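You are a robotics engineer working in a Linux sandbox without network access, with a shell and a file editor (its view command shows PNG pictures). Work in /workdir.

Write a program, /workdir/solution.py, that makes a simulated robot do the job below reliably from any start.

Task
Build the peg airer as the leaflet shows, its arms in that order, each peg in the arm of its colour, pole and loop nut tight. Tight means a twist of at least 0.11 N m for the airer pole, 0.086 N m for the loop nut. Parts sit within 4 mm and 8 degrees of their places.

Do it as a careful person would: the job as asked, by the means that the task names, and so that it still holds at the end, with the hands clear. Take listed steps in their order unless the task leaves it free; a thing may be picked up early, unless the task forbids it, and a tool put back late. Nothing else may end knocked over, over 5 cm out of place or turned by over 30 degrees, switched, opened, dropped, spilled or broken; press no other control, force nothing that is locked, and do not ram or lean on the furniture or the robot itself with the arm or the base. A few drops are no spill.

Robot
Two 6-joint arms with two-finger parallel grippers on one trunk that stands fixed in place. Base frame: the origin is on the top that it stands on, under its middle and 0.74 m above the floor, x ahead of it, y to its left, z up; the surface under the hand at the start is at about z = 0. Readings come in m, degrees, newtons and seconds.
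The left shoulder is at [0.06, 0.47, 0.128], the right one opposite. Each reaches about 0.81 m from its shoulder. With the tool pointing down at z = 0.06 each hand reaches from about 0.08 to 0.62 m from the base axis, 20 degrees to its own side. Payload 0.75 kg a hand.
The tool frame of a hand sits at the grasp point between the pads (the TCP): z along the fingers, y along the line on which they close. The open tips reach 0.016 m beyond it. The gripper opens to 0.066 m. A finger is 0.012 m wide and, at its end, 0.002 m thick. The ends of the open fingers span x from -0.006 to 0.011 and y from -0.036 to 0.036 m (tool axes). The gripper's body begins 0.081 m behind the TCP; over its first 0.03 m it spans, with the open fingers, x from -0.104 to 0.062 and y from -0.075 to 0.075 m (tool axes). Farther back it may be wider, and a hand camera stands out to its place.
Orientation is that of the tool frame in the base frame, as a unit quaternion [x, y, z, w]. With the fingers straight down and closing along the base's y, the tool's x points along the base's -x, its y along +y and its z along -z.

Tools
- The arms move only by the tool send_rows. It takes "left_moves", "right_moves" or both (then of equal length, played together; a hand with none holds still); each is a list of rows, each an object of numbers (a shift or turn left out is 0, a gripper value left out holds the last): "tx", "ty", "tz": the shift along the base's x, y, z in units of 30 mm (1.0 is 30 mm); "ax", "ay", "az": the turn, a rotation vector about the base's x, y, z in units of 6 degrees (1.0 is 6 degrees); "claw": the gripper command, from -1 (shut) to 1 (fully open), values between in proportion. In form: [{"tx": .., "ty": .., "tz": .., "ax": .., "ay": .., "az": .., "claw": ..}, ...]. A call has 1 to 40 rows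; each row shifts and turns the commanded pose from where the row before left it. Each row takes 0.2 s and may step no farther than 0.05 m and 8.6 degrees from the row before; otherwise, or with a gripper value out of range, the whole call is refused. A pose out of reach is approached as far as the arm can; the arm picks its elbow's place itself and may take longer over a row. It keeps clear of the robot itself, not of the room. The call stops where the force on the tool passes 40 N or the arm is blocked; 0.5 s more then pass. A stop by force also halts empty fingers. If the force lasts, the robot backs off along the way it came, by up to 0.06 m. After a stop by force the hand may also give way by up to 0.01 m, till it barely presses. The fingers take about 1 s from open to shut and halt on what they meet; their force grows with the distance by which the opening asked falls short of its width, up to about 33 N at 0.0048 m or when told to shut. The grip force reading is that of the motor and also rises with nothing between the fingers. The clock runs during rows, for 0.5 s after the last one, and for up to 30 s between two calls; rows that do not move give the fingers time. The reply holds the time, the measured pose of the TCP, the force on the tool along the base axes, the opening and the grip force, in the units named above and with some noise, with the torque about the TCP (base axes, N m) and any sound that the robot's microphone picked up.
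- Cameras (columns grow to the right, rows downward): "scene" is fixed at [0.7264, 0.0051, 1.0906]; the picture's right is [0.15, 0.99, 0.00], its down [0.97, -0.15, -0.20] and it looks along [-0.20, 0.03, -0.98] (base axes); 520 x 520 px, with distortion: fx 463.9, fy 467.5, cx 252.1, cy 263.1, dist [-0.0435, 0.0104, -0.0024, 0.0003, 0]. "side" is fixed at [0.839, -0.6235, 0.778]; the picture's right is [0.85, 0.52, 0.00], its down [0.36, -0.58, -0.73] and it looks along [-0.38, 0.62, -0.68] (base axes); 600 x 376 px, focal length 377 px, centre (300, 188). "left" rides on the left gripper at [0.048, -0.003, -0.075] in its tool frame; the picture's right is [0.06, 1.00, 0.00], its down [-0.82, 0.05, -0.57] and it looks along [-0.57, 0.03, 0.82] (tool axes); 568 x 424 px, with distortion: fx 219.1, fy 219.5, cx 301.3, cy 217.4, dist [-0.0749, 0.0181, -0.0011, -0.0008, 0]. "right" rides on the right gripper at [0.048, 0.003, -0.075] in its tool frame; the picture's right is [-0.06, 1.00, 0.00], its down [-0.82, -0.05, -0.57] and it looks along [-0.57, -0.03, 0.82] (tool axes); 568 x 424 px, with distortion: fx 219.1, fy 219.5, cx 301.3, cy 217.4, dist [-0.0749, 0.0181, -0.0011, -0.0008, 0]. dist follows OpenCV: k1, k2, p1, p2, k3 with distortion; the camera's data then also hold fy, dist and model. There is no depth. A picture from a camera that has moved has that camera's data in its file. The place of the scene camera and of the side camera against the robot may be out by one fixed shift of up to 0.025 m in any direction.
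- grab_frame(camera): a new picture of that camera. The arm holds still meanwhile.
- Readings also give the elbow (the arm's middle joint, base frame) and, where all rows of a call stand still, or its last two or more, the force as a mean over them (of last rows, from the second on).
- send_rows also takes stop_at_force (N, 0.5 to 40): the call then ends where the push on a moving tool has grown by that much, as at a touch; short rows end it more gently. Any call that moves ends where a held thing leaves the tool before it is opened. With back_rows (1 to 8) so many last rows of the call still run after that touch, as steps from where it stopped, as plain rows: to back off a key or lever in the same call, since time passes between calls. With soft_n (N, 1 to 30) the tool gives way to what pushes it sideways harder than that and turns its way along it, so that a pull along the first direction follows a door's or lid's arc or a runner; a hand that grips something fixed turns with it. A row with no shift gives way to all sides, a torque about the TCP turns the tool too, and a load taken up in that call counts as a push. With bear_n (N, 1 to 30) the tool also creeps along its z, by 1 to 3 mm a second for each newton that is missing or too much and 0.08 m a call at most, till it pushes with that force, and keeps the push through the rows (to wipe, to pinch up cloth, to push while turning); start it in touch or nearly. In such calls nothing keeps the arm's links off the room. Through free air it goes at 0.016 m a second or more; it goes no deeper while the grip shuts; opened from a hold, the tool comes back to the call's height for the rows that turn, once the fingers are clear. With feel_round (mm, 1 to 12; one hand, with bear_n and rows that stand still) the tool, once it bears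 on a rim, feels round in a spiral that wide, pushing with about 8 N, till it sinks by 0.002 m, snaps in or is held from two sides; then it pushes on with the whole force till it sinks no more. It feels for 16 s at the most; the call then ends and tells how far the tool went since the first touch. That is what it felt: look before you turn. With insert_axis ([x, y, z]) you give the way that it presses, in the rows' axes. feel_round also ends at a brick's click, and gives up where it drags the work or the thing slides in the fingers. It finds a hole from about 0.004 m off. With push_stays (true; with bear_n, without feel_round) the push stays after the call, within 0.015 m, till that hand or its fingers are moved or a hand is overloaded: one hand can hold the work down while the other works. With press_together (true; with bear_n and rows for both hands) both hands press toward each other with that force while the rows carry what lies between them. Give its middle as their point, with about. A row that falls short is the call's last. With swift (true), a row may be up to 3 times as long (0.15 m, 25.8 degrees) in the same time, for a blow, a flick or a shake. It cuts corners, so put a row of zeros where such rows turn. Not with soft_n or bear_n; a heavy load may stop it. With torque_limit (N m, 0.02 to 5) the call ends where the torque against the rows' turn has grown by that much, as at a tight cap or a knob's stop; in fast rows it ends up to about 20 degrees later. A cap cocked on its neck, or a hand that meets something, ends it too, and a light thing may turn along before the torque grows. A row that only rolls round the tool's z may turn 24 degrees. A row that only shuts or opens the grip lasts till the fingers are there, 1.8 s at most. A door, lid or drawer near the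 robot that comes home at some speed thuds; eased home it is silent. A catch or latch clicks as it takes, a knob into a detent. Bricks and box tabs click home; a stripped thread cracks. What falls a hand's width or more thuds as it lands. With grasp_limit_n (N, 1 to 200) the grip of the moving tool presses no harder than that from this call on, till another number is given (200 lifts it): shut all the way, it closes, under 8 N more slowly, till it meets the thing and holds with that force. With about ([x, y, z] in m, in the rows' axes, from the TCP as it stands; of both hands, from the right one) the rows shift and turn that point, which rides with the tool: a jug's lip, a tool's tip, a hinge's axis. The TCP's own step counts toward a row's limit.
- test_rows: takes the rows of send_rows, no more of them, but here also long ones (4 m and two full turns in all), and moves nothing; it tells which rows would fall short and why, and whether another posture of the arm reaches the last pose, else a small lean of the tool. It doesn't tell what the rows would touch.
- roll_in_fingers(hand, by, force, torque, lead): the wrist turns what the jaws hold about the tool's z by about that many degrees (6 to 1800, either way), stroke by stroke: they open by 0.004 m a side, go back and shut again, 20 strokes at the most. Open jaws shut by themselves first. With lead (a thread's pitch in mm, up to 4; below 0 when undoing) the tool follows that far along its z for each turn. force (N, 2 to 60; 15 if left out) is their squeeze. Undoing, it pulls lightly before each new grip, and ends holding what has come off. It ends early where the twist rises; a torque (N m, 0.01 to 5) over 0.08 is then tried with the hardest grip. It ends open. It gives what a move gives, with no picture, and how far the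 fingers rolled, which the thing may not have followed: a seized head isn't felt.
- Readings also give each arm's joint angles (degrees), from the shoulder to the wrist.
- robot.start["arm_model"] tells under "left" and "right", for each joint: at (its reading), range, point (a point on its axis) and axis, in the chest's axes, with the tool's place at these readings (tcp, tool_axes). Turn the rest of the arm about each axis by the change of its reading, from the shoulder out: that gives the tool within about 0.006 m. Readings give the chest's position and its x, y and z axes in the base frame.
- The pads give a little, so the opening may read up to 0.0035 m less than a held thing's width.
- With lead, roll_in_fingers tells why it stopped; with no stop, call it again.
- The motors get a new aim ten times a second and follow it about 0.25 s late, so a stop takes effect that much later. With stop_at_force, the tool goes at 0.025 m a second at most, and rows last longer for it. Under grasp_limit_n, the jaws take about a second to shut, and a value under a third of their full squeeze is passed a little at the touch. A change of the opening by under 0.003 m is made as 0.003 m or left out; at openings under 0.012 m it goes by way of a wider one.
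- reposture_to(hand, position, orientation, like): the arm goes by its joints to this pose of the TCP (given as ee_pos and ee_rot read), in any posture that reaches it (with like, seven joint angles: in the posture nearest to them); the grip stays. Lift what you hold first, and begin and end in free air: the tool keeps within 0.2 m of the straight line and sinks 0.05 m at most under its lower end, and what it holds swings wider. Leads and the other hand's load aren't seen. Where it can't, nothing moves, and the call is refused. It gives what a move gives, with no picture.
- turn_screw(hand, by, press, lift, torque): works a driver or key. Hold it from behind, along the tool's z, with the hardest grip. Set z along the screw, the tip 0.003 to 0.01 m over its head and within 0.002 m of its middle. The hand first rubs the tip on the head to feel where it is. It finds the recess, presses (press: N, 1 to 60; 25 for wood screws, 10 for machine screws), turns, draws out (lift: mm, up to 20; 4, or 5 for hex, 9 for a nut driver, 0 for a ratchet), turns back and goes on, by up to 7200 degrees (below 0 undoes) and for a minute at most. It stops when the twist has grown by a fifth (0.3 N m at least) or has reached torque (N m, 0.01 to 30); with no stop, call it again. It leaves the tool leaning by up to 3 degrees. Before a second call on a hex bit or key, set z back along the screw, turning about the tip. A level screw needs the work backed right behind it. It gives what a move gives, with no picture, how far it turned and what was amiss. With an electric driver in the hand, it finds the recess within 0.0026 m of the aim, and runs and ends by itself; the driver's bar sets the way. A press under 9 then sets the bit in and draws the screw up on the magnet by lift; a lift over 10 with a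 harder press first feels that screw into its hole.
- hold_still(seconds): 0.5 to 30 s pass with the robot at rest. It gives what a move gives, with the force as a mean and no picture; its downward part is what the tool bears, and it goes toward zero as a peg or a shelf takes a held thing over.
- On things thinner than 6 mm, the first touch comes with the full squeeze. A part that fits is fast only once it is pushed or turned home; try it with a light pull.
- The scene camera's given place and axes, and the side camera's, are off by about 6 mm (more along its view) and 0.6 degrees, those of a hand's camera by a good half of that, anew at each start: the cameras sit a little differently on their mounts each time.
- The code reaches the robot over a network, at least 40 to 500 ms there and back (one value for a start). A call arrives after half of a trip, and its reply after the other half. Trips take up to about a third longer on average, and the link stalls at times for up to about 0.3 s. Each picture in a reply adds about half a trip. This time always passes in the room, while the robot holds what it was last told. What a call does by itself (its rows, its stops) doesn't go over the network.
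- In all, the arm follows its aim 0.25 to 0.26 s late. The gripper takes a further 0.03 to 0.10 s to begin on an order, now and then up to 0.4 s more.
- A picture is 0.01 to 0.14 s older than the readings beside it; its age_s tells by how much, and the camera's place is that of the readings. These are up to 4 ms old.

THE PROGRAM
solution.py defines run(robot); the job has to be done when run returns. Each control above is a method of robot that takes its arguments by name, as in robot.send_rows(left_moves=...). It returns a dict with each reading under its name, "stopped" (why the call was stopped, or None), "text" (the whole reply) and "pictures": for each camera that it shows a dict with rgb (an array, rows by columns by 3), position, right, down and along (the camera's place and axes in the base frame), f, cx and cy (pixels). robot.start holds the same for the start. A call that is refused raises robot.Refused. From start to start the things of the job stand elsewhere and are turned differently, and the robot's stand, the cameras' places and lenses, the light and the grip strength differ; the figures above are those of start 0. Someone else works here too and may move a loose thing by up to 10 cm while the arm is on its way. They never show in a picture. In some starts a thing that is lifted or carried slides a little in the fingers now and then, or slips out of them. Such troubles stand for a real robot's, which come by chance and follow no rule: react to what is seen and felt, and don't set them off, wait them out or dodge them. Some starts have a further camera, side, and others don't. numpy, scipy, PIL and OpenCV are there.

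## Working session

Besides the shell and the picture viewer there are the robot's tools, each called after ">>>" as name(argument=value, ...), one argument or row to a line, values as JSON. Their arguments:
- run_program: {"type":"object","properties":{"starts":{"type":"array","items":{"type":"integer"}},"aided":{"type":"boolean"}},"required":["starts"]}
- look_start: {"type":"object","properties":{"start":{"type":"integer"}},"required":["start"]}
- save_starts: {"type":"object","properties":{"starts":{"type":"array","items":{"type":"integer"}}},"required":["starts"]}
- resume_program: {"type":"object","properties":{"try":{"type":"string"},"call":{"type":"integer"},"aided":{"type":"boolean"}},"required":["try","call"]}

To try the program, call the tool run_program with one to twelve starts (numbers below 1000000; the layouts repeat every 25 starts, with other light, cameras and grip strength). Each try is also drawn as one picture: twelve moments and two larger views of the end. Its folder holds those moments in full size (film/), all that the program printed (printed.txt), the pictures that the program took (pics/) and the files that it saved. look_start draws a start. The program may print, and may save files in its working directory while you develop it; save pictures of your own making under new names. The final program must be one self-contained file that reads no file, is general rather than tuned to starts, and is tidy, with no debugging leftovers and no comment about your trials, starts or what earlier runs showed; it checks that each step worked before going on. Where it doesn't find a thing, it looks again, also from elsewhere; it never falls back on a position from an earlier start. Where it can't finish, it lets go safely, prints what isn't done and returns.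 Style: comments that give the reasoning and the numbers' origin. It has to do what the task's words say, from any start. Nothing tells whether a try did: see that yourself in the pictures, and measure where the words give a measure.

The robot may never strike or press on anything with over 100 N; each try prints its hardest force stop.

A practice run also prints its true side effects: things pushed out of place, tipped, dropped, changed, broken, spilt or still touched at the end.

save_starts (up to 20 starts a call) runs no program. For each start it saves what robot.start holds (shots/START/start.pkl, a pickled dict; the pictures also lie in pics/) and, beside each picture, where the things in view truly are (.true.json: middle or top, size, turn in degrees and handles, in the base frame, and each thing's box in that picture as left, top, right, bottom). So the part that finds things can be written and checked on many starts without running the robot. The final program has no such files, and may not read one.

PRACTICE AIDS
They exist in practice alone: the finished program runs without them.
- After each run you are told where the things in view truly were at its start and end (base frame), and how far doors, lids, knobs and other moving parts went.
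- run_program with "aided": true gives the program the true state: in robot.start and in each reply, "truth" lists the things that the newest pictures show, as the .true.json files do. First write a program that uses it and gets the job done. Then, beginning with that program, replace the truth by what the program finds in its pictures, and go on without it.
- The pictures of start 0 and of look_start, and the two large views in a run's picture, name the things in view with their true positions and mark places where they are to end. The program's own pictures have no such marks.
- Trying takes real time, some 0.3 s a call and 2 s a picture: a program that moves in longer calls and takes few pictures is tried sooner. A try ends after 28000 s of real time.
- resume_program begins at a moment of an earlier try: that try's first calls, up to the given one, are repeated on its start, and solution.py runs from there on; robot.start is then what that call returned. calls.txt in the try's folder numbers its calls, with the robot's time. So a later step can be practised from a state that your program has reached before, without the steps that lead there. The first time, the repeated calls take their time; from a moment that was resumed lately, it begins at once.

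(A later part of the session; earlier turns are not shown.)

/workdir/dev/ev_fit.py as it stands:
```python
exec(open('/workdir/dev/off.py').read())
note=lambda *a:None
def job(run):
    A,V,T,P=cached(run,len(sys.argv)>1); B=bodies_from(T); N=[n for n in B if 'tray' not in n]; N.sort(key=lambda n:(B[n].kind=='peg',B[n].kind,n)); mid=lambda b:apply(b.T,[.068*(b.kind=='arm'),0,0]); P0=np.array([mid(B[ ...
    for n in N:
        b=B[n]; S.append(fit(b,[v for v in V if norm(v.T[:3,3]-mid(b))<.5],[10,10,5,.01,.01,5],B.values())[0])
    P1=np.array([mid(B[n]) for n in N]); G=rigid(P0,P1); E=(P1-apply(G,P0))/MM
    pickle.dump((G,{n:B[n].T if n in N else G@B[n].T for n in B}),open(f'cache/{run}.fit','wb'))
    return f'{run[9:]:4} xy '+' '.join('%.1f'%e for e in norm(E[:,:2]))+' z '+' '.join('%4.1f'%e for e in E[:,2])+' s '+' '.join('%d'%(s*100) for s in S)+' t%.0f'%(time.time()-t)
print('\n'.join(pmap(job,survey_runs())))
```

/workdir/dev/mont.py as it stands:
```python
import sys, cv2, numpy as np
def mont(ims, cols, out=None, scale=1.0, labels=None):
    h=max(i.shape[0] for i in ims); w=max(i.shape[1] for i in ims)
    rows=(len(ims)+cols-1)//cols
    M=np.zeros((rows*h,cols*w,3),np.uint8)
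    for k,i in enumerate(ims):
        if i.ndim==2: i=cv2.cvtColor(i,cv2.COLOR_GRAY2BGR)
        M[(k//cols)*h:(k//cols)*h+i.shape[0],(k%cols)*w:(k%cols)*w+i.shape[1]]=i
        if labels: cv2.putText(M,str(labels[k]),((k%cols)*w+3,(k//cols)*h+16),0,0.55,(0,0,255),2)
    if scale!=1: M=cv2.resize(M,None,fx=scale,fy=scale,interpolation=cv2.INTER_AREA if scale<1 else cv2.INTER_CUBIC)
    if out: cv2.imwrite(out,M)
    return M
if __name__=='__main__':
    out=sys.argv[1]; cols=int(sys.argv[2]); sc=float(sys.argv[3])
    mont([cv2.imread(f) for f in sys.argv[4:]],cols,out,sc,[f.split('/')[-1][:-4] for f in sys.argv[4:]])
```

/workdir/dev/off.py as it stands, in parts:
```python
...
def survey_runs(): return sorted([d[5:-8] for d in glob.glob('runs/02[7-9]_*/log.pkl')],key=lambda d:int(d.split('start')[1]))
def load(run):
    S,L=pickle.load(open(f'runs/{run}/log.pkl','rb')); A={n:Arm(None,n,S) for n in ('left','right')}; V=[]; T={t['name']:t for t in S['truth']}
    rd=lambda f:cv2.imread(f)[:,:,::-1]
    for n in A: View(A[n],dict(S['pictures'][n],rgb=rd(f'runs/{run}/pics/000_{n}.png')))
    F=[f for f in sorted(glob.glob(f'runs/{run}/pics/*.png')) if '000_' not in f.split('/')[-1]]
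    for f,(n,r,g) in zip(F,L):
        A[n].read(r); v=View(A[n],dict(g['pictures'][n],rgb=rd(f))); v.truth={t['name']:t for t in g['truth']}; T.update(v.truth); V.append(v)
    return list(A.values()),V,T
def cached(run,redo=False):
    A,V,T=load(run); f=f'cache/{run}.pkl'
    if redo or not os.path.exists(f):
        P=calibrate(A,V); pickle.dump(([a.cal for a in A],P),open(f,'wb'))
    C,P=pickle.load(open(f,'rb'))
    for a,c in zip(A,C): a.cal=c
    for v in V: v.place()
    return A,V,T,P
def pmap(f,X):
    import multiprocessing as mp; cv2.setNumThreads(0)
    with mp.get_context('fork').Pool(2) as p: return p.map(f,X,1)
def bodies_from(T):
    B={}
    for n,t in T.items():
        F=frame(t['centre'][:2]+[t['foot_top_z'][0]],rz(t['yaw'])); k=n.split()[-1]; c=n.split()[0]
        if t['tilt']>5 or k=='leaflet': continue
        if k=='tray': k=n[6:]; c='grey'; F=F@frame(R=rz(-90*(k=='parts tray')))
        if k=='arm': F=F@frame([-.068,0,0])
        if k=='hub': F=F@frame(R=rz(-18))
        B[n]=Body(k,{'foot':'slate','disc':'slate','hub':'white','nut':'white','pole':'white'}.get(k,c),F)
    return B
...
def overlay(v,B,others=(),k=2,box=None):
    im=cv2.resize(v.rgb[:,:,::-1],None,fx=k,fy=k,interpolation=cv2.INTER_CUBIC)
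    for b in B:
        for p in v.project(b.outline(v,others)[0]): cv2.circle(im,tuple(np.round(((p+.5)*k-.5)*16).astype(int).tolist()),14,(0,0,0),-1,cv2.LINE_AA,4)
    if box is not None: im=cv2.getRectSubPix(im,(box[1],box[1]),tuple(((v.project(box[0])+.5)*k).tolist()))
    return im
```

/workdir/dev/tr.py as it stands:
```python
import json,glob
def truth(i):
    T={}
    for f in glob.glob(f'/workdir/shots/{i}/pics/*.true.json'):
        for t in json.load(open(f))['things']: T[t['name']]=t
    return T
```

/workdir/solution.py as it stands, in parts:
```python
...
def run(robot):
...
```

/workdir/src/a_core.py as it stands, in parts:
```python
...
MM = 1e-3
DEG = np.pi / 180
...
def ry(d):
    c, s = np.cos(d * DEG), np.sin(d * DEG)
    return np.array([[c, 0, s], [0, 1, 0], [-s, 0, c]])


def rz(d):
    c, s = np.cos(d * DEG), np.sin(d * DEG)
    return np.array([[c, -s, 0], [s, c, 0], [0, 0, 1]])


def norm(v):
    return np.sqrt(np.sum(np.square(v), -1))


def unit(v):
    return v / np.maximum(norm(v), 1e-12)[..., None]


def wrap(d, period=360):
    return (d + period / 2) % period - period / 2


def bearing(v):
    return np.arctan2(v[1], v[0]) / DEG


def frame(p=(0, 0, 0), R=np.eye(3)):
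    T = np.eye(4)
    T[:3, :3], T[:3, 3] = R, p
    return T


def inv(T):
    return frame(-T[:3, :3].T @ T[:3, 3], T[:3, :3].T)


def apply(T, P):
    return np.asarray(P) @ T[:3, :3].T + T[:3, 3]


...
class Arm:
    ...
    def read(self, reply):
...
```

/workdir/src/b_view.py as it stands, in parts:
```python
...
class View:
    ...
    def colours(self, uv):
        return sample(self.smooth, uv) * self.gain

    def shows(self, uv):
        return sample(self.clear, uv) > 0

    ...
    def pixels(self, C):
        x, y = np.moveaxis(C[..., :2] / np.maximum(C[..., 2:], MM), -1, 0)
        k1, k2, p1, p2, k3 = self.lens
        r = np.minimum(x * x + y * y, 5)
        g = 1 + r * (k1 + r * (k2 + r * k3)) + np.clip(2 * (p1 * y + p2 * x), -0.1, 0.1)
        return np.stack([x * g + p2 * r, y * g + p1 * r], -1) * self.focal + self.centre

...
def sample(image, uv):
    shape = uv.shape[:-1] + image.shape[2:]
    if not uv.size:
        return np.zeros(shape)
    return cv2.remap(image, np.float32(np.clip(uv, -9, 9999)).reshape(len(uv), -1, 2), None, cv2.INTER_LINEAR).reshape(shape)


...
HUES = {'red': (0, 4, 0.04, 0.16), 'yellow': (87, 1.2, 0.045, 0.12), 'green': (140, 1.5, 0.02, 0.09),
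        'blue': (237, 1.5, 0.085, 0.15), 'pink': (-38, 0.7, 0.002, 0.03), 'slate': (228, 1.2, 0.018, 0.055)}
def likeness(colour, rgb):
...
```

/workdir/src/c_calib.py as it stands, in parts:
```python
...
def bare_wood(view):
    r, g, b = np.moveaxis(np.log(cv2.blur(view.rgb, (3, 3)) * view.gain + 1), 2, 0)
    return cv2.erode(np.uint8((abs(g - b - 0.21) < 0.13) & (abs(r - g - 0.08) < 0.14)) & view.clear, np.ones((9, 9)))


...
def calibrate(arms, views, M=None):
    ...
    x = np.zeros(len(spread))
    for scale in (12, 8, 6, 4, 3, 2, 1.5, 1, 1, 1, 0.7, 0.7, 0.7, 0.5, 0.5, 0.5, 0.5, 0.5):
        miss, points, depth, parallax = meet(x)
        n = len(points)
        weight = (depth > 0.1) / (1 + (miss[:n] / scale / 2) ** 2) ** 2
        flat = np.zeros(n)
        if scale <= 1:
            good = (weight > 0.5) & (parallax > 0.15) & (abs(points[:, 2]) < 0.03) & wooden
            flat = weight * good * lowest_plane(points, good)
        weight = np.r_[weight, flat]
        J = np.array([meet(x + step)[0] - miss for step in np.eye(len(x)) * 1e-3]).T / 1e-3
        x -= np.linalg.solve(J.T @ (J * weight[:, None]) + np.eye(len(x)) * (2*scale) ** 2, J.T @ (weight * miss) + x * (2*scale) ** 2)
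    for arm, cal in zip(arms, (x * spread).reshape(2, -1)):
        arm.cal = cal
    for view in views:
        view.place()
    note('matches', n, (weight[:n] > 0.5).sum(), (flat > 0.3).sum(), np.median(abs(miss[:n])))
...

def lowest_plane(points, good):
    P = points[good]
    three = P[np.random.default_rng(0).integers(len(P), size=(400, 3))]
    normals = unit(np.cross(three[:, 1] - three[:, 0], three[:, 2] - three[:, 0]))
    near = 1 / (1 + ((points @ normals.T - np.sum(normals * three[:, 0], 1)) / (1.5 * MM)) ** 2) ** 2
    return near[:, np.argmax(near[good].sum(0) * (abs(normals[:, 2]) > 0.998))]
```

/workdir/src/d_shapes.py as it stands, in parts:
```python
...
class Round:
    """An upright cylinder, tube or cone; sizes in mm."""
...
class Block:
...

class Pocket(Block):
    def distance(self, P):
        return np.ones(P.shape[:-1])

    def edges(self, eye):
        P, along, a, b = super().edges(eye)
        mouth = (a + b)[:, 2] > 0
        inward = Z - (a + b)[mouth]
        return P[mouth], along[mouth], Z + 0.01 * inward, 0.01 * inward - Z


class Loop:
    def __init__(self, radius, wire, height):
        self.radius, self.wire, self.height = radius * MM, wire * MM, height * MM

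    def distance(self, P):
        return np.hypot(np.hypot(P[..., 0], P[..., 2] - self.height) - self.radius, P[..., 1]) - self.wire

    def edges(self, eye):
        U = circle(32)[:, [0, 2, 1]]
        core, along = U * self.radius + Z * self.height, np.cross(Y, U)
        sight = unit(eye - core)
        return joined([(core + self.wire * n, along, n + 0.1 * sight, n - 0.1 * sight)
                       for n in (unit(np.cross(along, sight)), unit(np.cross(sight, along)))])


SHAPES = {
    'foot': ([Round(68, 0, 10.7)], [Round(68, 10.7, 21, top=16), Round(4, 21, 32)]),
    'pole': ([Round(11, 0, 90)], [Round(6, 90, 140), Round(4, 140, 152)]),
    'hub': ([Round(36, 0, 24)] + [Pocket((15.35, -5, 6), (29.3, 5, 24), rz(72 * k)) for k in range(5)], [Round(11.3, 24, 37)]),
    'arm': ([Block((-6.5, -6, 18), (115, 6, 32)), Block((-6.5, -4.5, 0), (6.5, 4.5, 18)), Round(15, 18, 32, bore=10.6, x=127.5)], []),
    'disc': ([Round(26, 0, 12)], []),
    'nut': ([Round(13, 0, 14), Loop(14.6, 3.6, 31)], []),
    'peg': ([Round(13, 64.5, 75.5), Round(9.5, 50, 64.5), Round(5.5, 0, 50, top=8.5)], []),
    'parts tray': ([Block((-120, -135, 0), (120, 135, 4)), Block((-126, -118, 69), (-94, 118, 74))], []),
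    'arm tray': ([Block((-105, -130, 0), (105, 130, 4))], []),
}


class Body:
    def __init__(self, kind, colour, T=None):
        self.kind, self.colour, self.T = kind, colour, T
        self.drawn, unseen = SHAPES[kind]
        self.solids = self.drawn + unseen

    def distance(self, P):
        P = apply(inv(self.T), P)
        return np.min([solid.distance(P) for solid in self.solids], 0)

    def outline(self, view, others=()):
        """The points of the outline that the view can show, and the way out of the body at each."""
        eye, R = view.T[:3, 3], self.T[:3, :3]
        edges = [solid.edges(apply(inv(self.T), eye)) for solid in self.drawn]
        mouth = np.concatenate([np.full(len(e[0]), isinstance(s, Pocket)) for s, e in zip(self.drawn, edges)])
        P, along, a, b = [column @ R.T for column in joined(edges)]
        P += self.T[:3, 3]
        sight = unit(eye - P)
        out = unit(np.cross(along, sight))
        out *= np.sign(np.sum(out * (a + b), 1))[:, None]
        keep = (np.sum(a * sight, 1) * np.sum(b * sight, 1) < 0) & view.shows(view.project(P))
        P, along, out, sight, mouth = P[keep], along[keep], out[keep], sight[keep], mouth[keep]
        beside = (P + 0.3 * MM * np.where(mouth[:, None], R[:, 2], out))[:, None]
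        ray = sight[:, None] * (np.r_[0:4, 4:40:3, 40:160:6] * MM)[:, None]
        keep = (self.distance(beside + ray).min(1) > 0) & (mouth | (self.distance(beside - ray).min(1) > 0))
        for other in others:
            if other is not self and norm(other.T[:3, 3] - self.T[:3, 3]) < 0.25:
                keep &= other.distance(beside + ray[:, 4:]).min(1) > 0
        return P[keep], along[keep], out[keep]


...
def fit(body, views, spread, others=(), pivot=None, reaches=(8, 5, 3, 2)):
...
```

View /workdir/v/a.png

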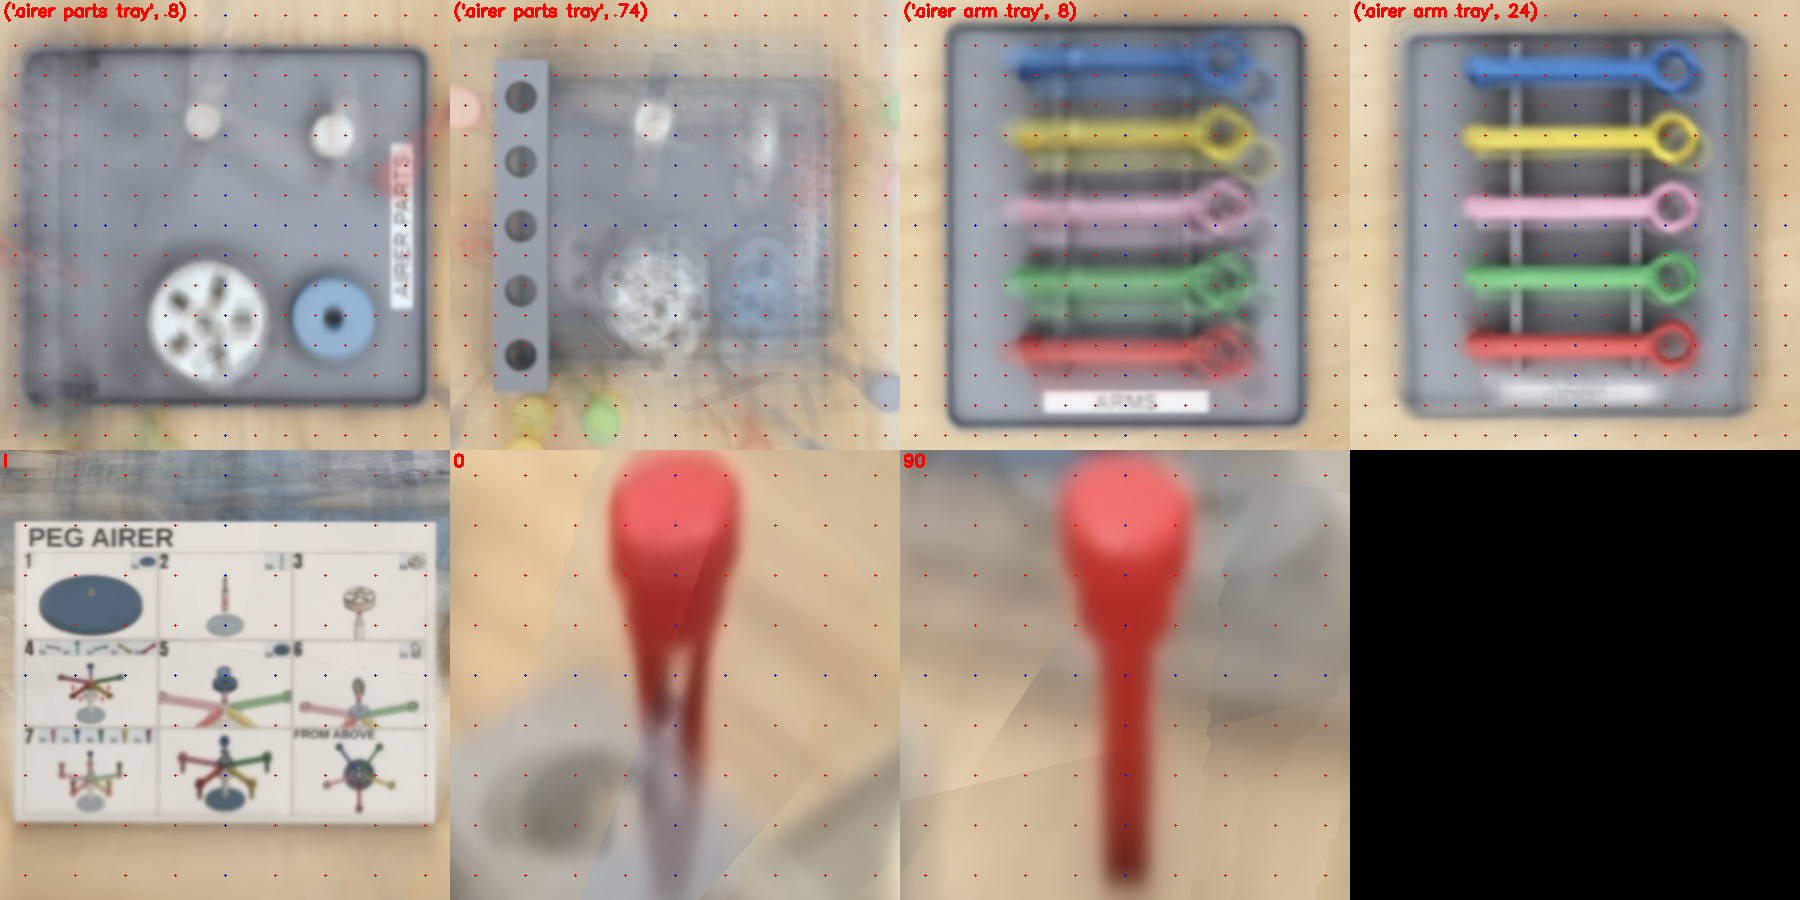

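```bash
cd /workdir && python3 - <<'E'
s=open('/workdir/src/d_shapes.py').read()
a=s.index('class Pocket'); b=s.index('class Loop')
s=s[:a]+'''class Pocket(Block):
    def edges(self, eye):
        P, along, a, b = super().edges(eye)
        mouth = (a + b)[:, 2] > 0
        inward = Z - (a + b)[mouth]
        return P[mouth] - Z * MM, along[mouth], Z + 0.01 * inward, 0.01 * inward - Z


'''+s[b:]
a=s.index('SHAPES = {'); b=s.index('    def outline')
s=s[:a]+'''SHAPES = {
    'foot': ([Round(68, 0, 10.7)], [Round(68, 10.7, 21, top=16), Round(4, 21, 32)]),
    'pole': ([Round(11, 0, 90.5)], [Round(6, 90, 140), Round(4, 140, 152)]),
    'hub': ([Round(36, 0, 24)] + [Pocket((15.35, -5, -1), (29.3, 5, 25), rz(72 * k)) for k in range(5)],
            [Round(11.3, 24, 37)]),
    'arm': ([Block((-6.5, -6, 18), (115, 6, 32)), Block((-6.5, -4.5, 0), (6.5, 4.5, 18)),
             Round(15, 18, 32, bore=10.6, x=127.5)], []),
    'disc': ([Round(26, 0, 12, bore=6.5)], []),
    'nut': ([Round(13, 0, 14), Loop(14.6, 3.6, 31)], []),
    'peg': ([Round(13, 64.5, 75), Round(9.5, 50, 64.5), Round(4.3, 0, 50, top=7)], []),
    'parts tray': ([Block((-135, -120, 0), (135, 120, 4)), Block((-120, -110, 68), (-85, 110, 74))] + rim(135, 120),
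                   [Block((-120, y, 0), (-85, y + 6, 70)) for y in (-110, 104)]),
    'arm tray': ([Block((-135, -120, 0), (135, 120, 4))] + rim(135, 120),
                 [Block((-122, y, 0), (100, y + 8, 24)) for y in (-44, 36)]),
    'leaflet': ([Block((-210, 0, -8), (210, 303, 0))], []),
}


class Body:
    def __init__(self, kind, colour, T=None):
        self.kind, self.colour, self.T = kind, colour, T
        self.drawn, unseen = SHAPES[kind]
        self.solids = [solid for solid in self.drawn + unseen if not isinstance(solid, Pocket)]

    def __str__(self):
        return f'{self.colour} {self.kind}'

    def distance(self, P):
        P = apply(inv(self.T), P)
        return np.min([solid.distance(P) for solid in self.solids], 0)

'''+s[b:]
s=s.replace("SHAPES = {","""def rim(x, y):
    return [Block((-a, b - 4, 0), (a, b, 9), rz(turn)) for a, b, turn in ((x, y, 0), (y, x, 90), (x, y, 180), (y, x, 270))]


SHAPES = {""")
open('/workdir/src/d_shapes.py','w').write(s)
s=open('/workdir/src/c_calib.py').read()
s=s[:s.index('def lowest_plane')]+'''def main_plane(P, slope):
    """The plane (upward normal, offset) that most of the points lie in, of about that slope in degrees."""
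    three = P[np.random.default_rng(0).integers(len(P), size=(400, 3))]
    normals = unit(np.cross(three[:, 1] - three[:, 0], three[:, 2] - three[:, 0]))
    near = abs(P @ normals.T - np.sum(normals * three[:, 0], 1)) < 2.5 * MM
    P = P[near[:, np.argmax(near.sum(0) * (abs(np.arccos(abs(normals[:, 2])) / DEG - slope) < 5))]]
    normal = np.linalg.eigh(np.cov(P.T))[1][:, 0]
    normal *= np.sign(normal[2])
    return normal, normal @ P.mean(0)
'''
s=s.replace("            flat = weight * good * lowest_plane(points, good)","            normal, offset = main_plane(points[good], 0)\n            flat = weight * good / (1 + ((points @ normal - offset) / (3 * MM)) ** 2) ** 2").replace("abs(g - b - 0.21)","abs(g - b - 0.22)").replace("r - g - 0.08","r - g - 0.11")
open('/workdir/src/c_calib.py','w').write(s)
E
cat > src/e_find.py <<'E'


# ---------------------------------------------------------------- finding things

CELL = 3 * MM
# How each thing can rest: its pose, the turns about the vertical worth trying, and how far it may tilt (degrees).
RESTS = {
    'foot': [(frame(), [0], 0.1)],
    'pole': [(frame(Z * 4 * MM), [0], 0.3)],
    'hub': [(frame(Z * 4 * MM), range(0, 72, 9), 0.3)],
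    'disc': [(frame(Z * 4 * MM), [0], 0.3)],
    'nut': [(frame(Z * 4 * MM), range(0, 180, 20), 0.3)],
    'arm': [(frame(Z * 6 * MM), range(0, 360, 6), 0.5)],
    'peg': [(frame(), [0], 0.5), (frame(Z * 13 * MM, ry(88)), range(0, 360, 15), 8)],
    'parts tray': [(frame(), range(0, 360, 4), 0.05)],
    'arm tray': [(frame(), range(-90, 90, 4), 0.05)],
}


def layers(body, views, others, ground):
    """A function of height: how much of the body's colour the views agree on, over each ground cell."""
    images = []
    for view in views:
        clear = np.float32(view.clear)
        for other in others:
            if other is not body and (other.colour == body.colour or other.kind == 'leaflet'):
                C = apply(inv(view.T), other.outline(view)[0])
                C = C[C[:, 2] > 0.03]
                if len(C) > 2:
                    cv2.fillConvexPoly(clear, cv2.convexHull(np.int32(view.pixels(C))), 0)
        images.append(np.dstack([likeness(body.colour, view.smooth * view.gain) * clear, clear]))

    @functools.cache
    def layer(height):
        total = np.full(ground.shape[:2] + (2,), [0, 0.15])
        for view, image in zip(views, images):
            C = apply(inv(view.T), ground + Z * height)
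            total += sample(image, view.pixels(C)) * ((C[..., 2] > 0.03) / (1 + (norm(C) / 0.4) ** 6))[..., None]
        return np.float32(total[..., 0] / total[..., 1])
    return layer


def slices(body, pose):
    """Level slices through a resting body as matched filters: positive in it, negative in a band round it."""
    extent = apply(pose, np.concatenate([solid.edges(X + Z)[0] for solid in body.drawn]))
    n = int(norm(extent[:, :2]).max() / CELL) + 5
    heights = np.arange(2 * MM, extent[:, 2].max(), 7 * MM)
    z, x, y = np.meshgrid(heights, *[np.arange(-n, n + 1) * CELL] * 2, indexing='ij')
    P = apply(inv(pose), np.stack([x, y, z], -1))
    inside = np.zeros(z.shape, np.float32)
    for solid in body.drawn:
        inside[solid.distance(P) < 0] = not isinstance(solid, Pocket)
    band = np.array([cv2.dilate(level, cv2.getStructuringElement(cv2.MORPH_ELLIPSE, (7, 7))) for level in inside]) - inside
    return [(h, level) for h, level in zip(heights, inside / inside.sum() - 0.8 * band / band.sum()) if level.any()], n


def find(body, views, others, low, high):
    """Looks for the body between two corners of the table and gives it the best pose; returns its support."""
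    x, y = np.meshgrid(np.arange(low[0], high[0], CELL), np.arange(low[1], high[1], CELL), indexing='ij')
    ground = np.dstack([x, y, 0 * x])
    layer = layers(body, views, others, ground)
    guesses = []
    for pose, turns, tilt in RESTS[body.kind]:
        filters, n = slices(body, pose)
        scores = np.array([sum(cv2.filter2D(layer(h), -1, cv2.warpAffine(level, cv2.getRotationMatrix2D((n, n), turn, 1), level.shape),
                                            borderType=cv2.BORDER_REPLICATE) for h, level in filters) for turn in turns])
        for _ in range(3):
            k, i, j = np.unravel_index(scores.argmax(), scores.shape)
            guesses.append((scores[k, i, j], frame(ground[i, j], rz(turns[k])) @ pose, tilt))
            scores[:, norm(ground - ground[i, j]) < 0.02] = -1
    top = max(guess[0] for guess in guesses)
    best, before = (0, 0, body.T), body.T
    for score, body.T, tilt in guesses:
        if score > max(0.6 * top, 0.05):
            near = sorted((view for view in views if len(body.outline(view, others)[0]) > 12),
                          key=lambda view: norm(view.T[:3, 3] - body.T[:3, 3]))[:7]
            support = fit(body, near, (8, 8, 3, tilt, tilt, 8), others)[0]
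            best = max(best, (support + 0.5 * score / top, support, body.T), key=lambda b: b[0])
            DBG.append((round(float(score), 2), round(float(support), 2)))
    body.T = best[2] if best[1] > 0.5 else before
    return best[1]


def read_leaflet(points, views):
    """The leaflet as a body, and the arms' colours in its figure from above, anticlockwise."""
    normal, offset = main_plane(points[(abs(points - [0.2, 0, 0.16]) < [0.2, 0.35, 0.13]).all(1)], 60)
    across = unit(np.cross(Z, normal))
    sheet = frame(X * offset / normal[0], np.c_[across, np.cross(normal, across), normal])
    x, y = np.meshgrid(np.arange(-350, 351), np.arange(110))
    total, seen = 0, 1e-6
    for view in views:
        C = apply(inv(view.T) @ sheet, np.dstack([x, y, 0 * x]) * MM)
        uv = view.pixels(C)
        weight = (view.shows(uv) * (C[..., 2] > 0) * (max(view.T[:3, 3] @ normal - offset, 0) / norm(C) ** 2) ** 4)[..., None]
        total, seen = total + weight * np.log(view.colours(uv) + 5), seen + weight
    page = np.float32(total / seen)
    page = (page - np.median(page[20:90, 250:450], (0, 1))) * (seen > 0.1)
    x, y = np.meshgrid(*[np.arange(-39, 40)] * 2)
    out, turn = np.hypot(x, y), np.arctan2(y, x) / DEG + 90
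    spokes = (abs(wrap(turn, 72)) * DEG * out < 3) & (abs(out - 29) < 9)
    match = cv2.matchTemplate(np.float32(-page.mean(2)), np.float32(spokes * 0.6 + (out < 16)), cv2.TM_CCOEFF_NORMED)
    _, score, _, (i, j) = cv2.minMaxLoc(match)
    inks = [page[j:j + 79, i:i + 79][spokes & (abs(wrap(turn - 72 * k)) < 36)].mean(0) for k in range(5)]
    hues = np.array([bearing([r - g, g - b]) for r, g, b in inks])
    order = min(itertools.permutations(COLOURS), key=lambda order: norm(wrap(hues - [HUES[c][0] for c in order])))
    note('leaflet', score, j, hues, order)
    if score < 0.6:
        return None, None
    return Body('leaflet', 'paper', sheet @ frame(X * (i + 39 - 350 - 133) * MM)), order
E
sed -i '1i import functools' src/a_core.py; echo "COLOURS = ('red', 'yellow', 'green', 'blue', 'pink')" >> src/b_view.py; echo "DBG=[]" >> dev/aid.py
cat > dev/ev_find.py <<'E'
exec(open('/workdir/dev/off.py').read())
MID={'arm':(.068,0,.016),'peg':(0,0,.038),'foot':(0,0,.016),'hub':(0,0,.0185),'disc':(0,0,.006),'nut':(0,0,.025),'pole':(0,0,.076),'parts tray':(0,0,.037),'arm tray':(0,0,.012)}
def job(run):
    global note
    out=[]; note=lambda *a:out.append(' '.join(str(np.round(x,2)) if not isinstance(x,(str,tuple)) else ''.join(y[0] for y in x) for x in a))
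    A,V,T,P=cached(run); G,F=pickle.load(open(f'cache/{run}.fit','rb')); t0=time.time()
    lf,order=read_leaflet(P,V); W=[lf]; 
    if 'airer leaflet' in T: out.append(str(((apply(inv(G)@lf.T,[0,.153,0])-T['airer leaflet']['centre'])/MM).round()))
    L=[v for v in V if v.arm.name=='left']; R=[v for v in V if v.arm.name=='right']
    todo=[('foot','slate',V,(.25,-.25),(.7,.25)),('parts tray','grey',L,(.25,.05),(.78,.6)),('arm tray','grey',R,(.25,-.65),(.78,0))]+[(k,c,L,None,None) for k,c in (('hub','white'),('pole','white'),('nut','white'),('disc','slate'))]+[('arm',c,R,(.28,-.58),(.7,-.08)) for c in COLOURS]+[('peg',c,L,(.22,0),(.76,.62)) for c in COLOURS]
    ss=[]
    for k,c,vs,lo,hi in todo:
        if lo is None: lo,hi=W[2].T[:2,3]-.16,W[2].T[:2,3]+.16
        b=Body(k,c); DBG.clear(); s=find(b,vs,W,lo,hi); ss.append(int(s*100))
        if b.T is None: out.append(f'\n  MISSING {b} {DBG}'); continue
        W.append(b); t=[t for n,t in T.items() if n.endswith(k) and (c not in COLOURS or c in n)][0]
        e=(apply(inv(G)@b.T,MID[k])-t['centre'])/MM; tilt=np.arccos(b.T[2,2])/DEG; dy=wrap(bearing((inv(G)@b.T)[:3,0])-t['yaw']+{'hub':18,'parts tray':90,'arm tray':90}.get(k,0),{'hub':72,'nut':180,'arm':360,'parts tray':360,'arm tray':360}.get(k,1e-9))
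        if norm(e)>2.2 or abs(tilt-t['tilt'])>2.5 or abs(dy)>2 or s<.7: out.append(f'\n  {b} {e.round(1)} tilt {tilt:.0f}/{t["tilt"]} dy {dy:.1f} {DBG}')
    return f'{run[9:]} t{time.time()-t0:.0f} min {min(ss)} '+' '.join(out)
print('\n'.join(pmap(job,survey_runs())))
E
python3 dev/ev_fit.py redo | cut -c1-4,68-; python3 dev/ev_find.py
```

```text
0    z  0.6  0.4  0.8  0.5  1.0 -0.4 -0.7 -0.2  0.9  0.5 -0.9 -0.8 -0.9 -0.7 -0.4 s 85 80 32 84 90 57 83 95 86 95 58 86 85 84 91 t5
25   z  0.4  0.2  0.6  0.0  0.7 -0.1 -0.3 -0.7  0.1  0.4 -1.1 -1.3 -1.4 -1.6 -0.9 s 87 84 27 90 87 51 85 94 88 94 60 77 71 72 86 t5
102 0.7  0.7  0.7  0.5  1.1  0.0 -0.5 -0.1  0.5  0.7 -0.9 -0.5 -1.0 -0.1 s 87 85 33 87 92 62 86 98 92 97 69 93 79 88 t4
103 0.2  0.1  0.4  0.4  0.6  0.4 -0.5 -0.2  1.2  0.8 -1.4 -0.4 -0.1 -0.3 s 88 87 39 88 90 83 81 96 84 96 70 84 82 91 t4
106  z  0.5  0.3  0.4  0.4  0.9  0.2 -0.1 -0.3  0.6  0.2 -0.3 -1.7 -1.1 -0.9 -0.2 s 86 82 30 86 89 59 85 96 85 97 62 84 88 76 82 t4
107  z  1.6  1.3  1.7  1.5  2.0  1.4  0.0  0.1  0.5  0.5 -0.2 -0.1 -0.2 -0.1  1.1 s 83 78 23 90 86 55 86 95 93 93 49 82 85 87 61 t3
108 0.2  0.2  0.3  0.1  0.5  0.6 -0.4 -0.2  0.7  1.1  0.0 -0.4 -0.7 -0.6 s 83 77 26 89 83 54 90 97 84 96 91 74 81 89 t5
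109 0.9  0.8  1.8  1.2  1.5  0.2 -0.3 -0.4  0.5  0.4 -1.1 -0.7 -1.0 -0.6 s 84 78 24 82 88 58 85 96 84 96 77 86 85 91 t5
110 0.2  0.0  0.3  0.3  0.3  0.7 -0.4 -0.3  0.6  0.7 -1.2 -0.7 -1.0 -0.6 s 90 88 37 88 87 64 88 97 78 95 59 84 83 91 t4
111 0.7  0.6  1.1  0.7  1.0 -0.4 -0.7 -0.3  0.4  0.5 -1.2 -1.4 -0.1 -0.6 s 83 74 19 83 82 66 81 97 84 95 60 80 79 95 t5
113  0.3  0.3  0.2  0.3  0.2 -0.6 -0.6  0.3  0.5 -0.8 -0.6 -1.0 s 89 80 28 87 85 64 84 96 93 92 78 83 88 t4
114 0.3  0.3  0.4  0.4  0.8 -0.1 -0.9 -0.3  0.0  0.6 -1.3 -0.7 -0.8 -0.4 s 90 84 29 93 90 66 95 98 92 96 86 87 79 77 t5
117  0.5  0.7  0.7  0.7  1.0 -0.5  0.2  1.1  1.6 -1.1 -1.1 -0.6 s 93 87 47 94 87 55 90 98 93 94 72 72 93 t3
121 0.0  0.7  0.8  0.7  0.4  0.2 -0.1 -0.2 -0.1  0.6 -0.4 -0.5 -0.6 -0.7 s 88 77 18 93 85 71 94 96 93 93 59 97 84 93 t5
123 0.1  0.2  0.5  0.3  0.5  0.0 -0.4 -0.1  1.1  0.6 -0.9 -0.5 -0.7  0.2 s 90 89 31 89 89 79 88 97 95 96 60 91 76 94 t4
124 0.4  0.6  6.0  0.5  1.5  0.2 -0.5 -0.3  1.0  0.5 -0.7 -0.7 -1.4 -0.3 s 87 82 29 83 85 65 84 96 91 96 82 73 82 91 t4multiprocessing.pool.RemoteTraceback: 
"""
Traceback (most recent call last):
  File "/workdir/dev/ev_find.py", line 13, in job
    if lo is None: lo,hi=W[2].T[:2,3]-.16,W[2].T[:2,3]+.16
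                         ~^^^
IndexError: list index out of range
"""

The above exception was the direct cause of the following exception:

Traceback (most recent call last):
  File "/workdir/dev/ev_find.py", line 20, in <module>
    print('\n'.join(pmap(job,survey_runs())))
                    ~~~~^^^^^^^^^^^^^^^^^^^
  File "<string>", line 26, in pmap
IndexError: list index out of range
```

```bash
cd /workdir && cat > /tmp/f.py <<'E'
exec(open('/workdir/dev/off.py').read())
ims=[]
for run in ('028_start111','028_start121'):
    A,V,T,P=cached(run); B=bodies_from(T); G,F=pickle.load(open(f'cache/{run}.fit','rb'))
    for n,b in B.items(): b.T=F[n]
    b=B['pink airer arm']
    for v in (V[9],V[4]):
        ims.append(overlay(v,[b,B['green airer arm']],B.values(),4,(apply(b.T,[.08,0,.03]),450)))
    v=V[21]; ims.append(overlay(v,B.values(),B.values(),3,(apply(B['clamp disc'].T,[0,.03,.0]),450)))
    v=V[20]; ims.append(overlay(v,B.values(),B.values(),2,(B['airer parts tray'].T[:3,3],450)))
mont(ims,4,'v/a.png')
E
python3 /tmp/f.py
```

```text
(no output)
```

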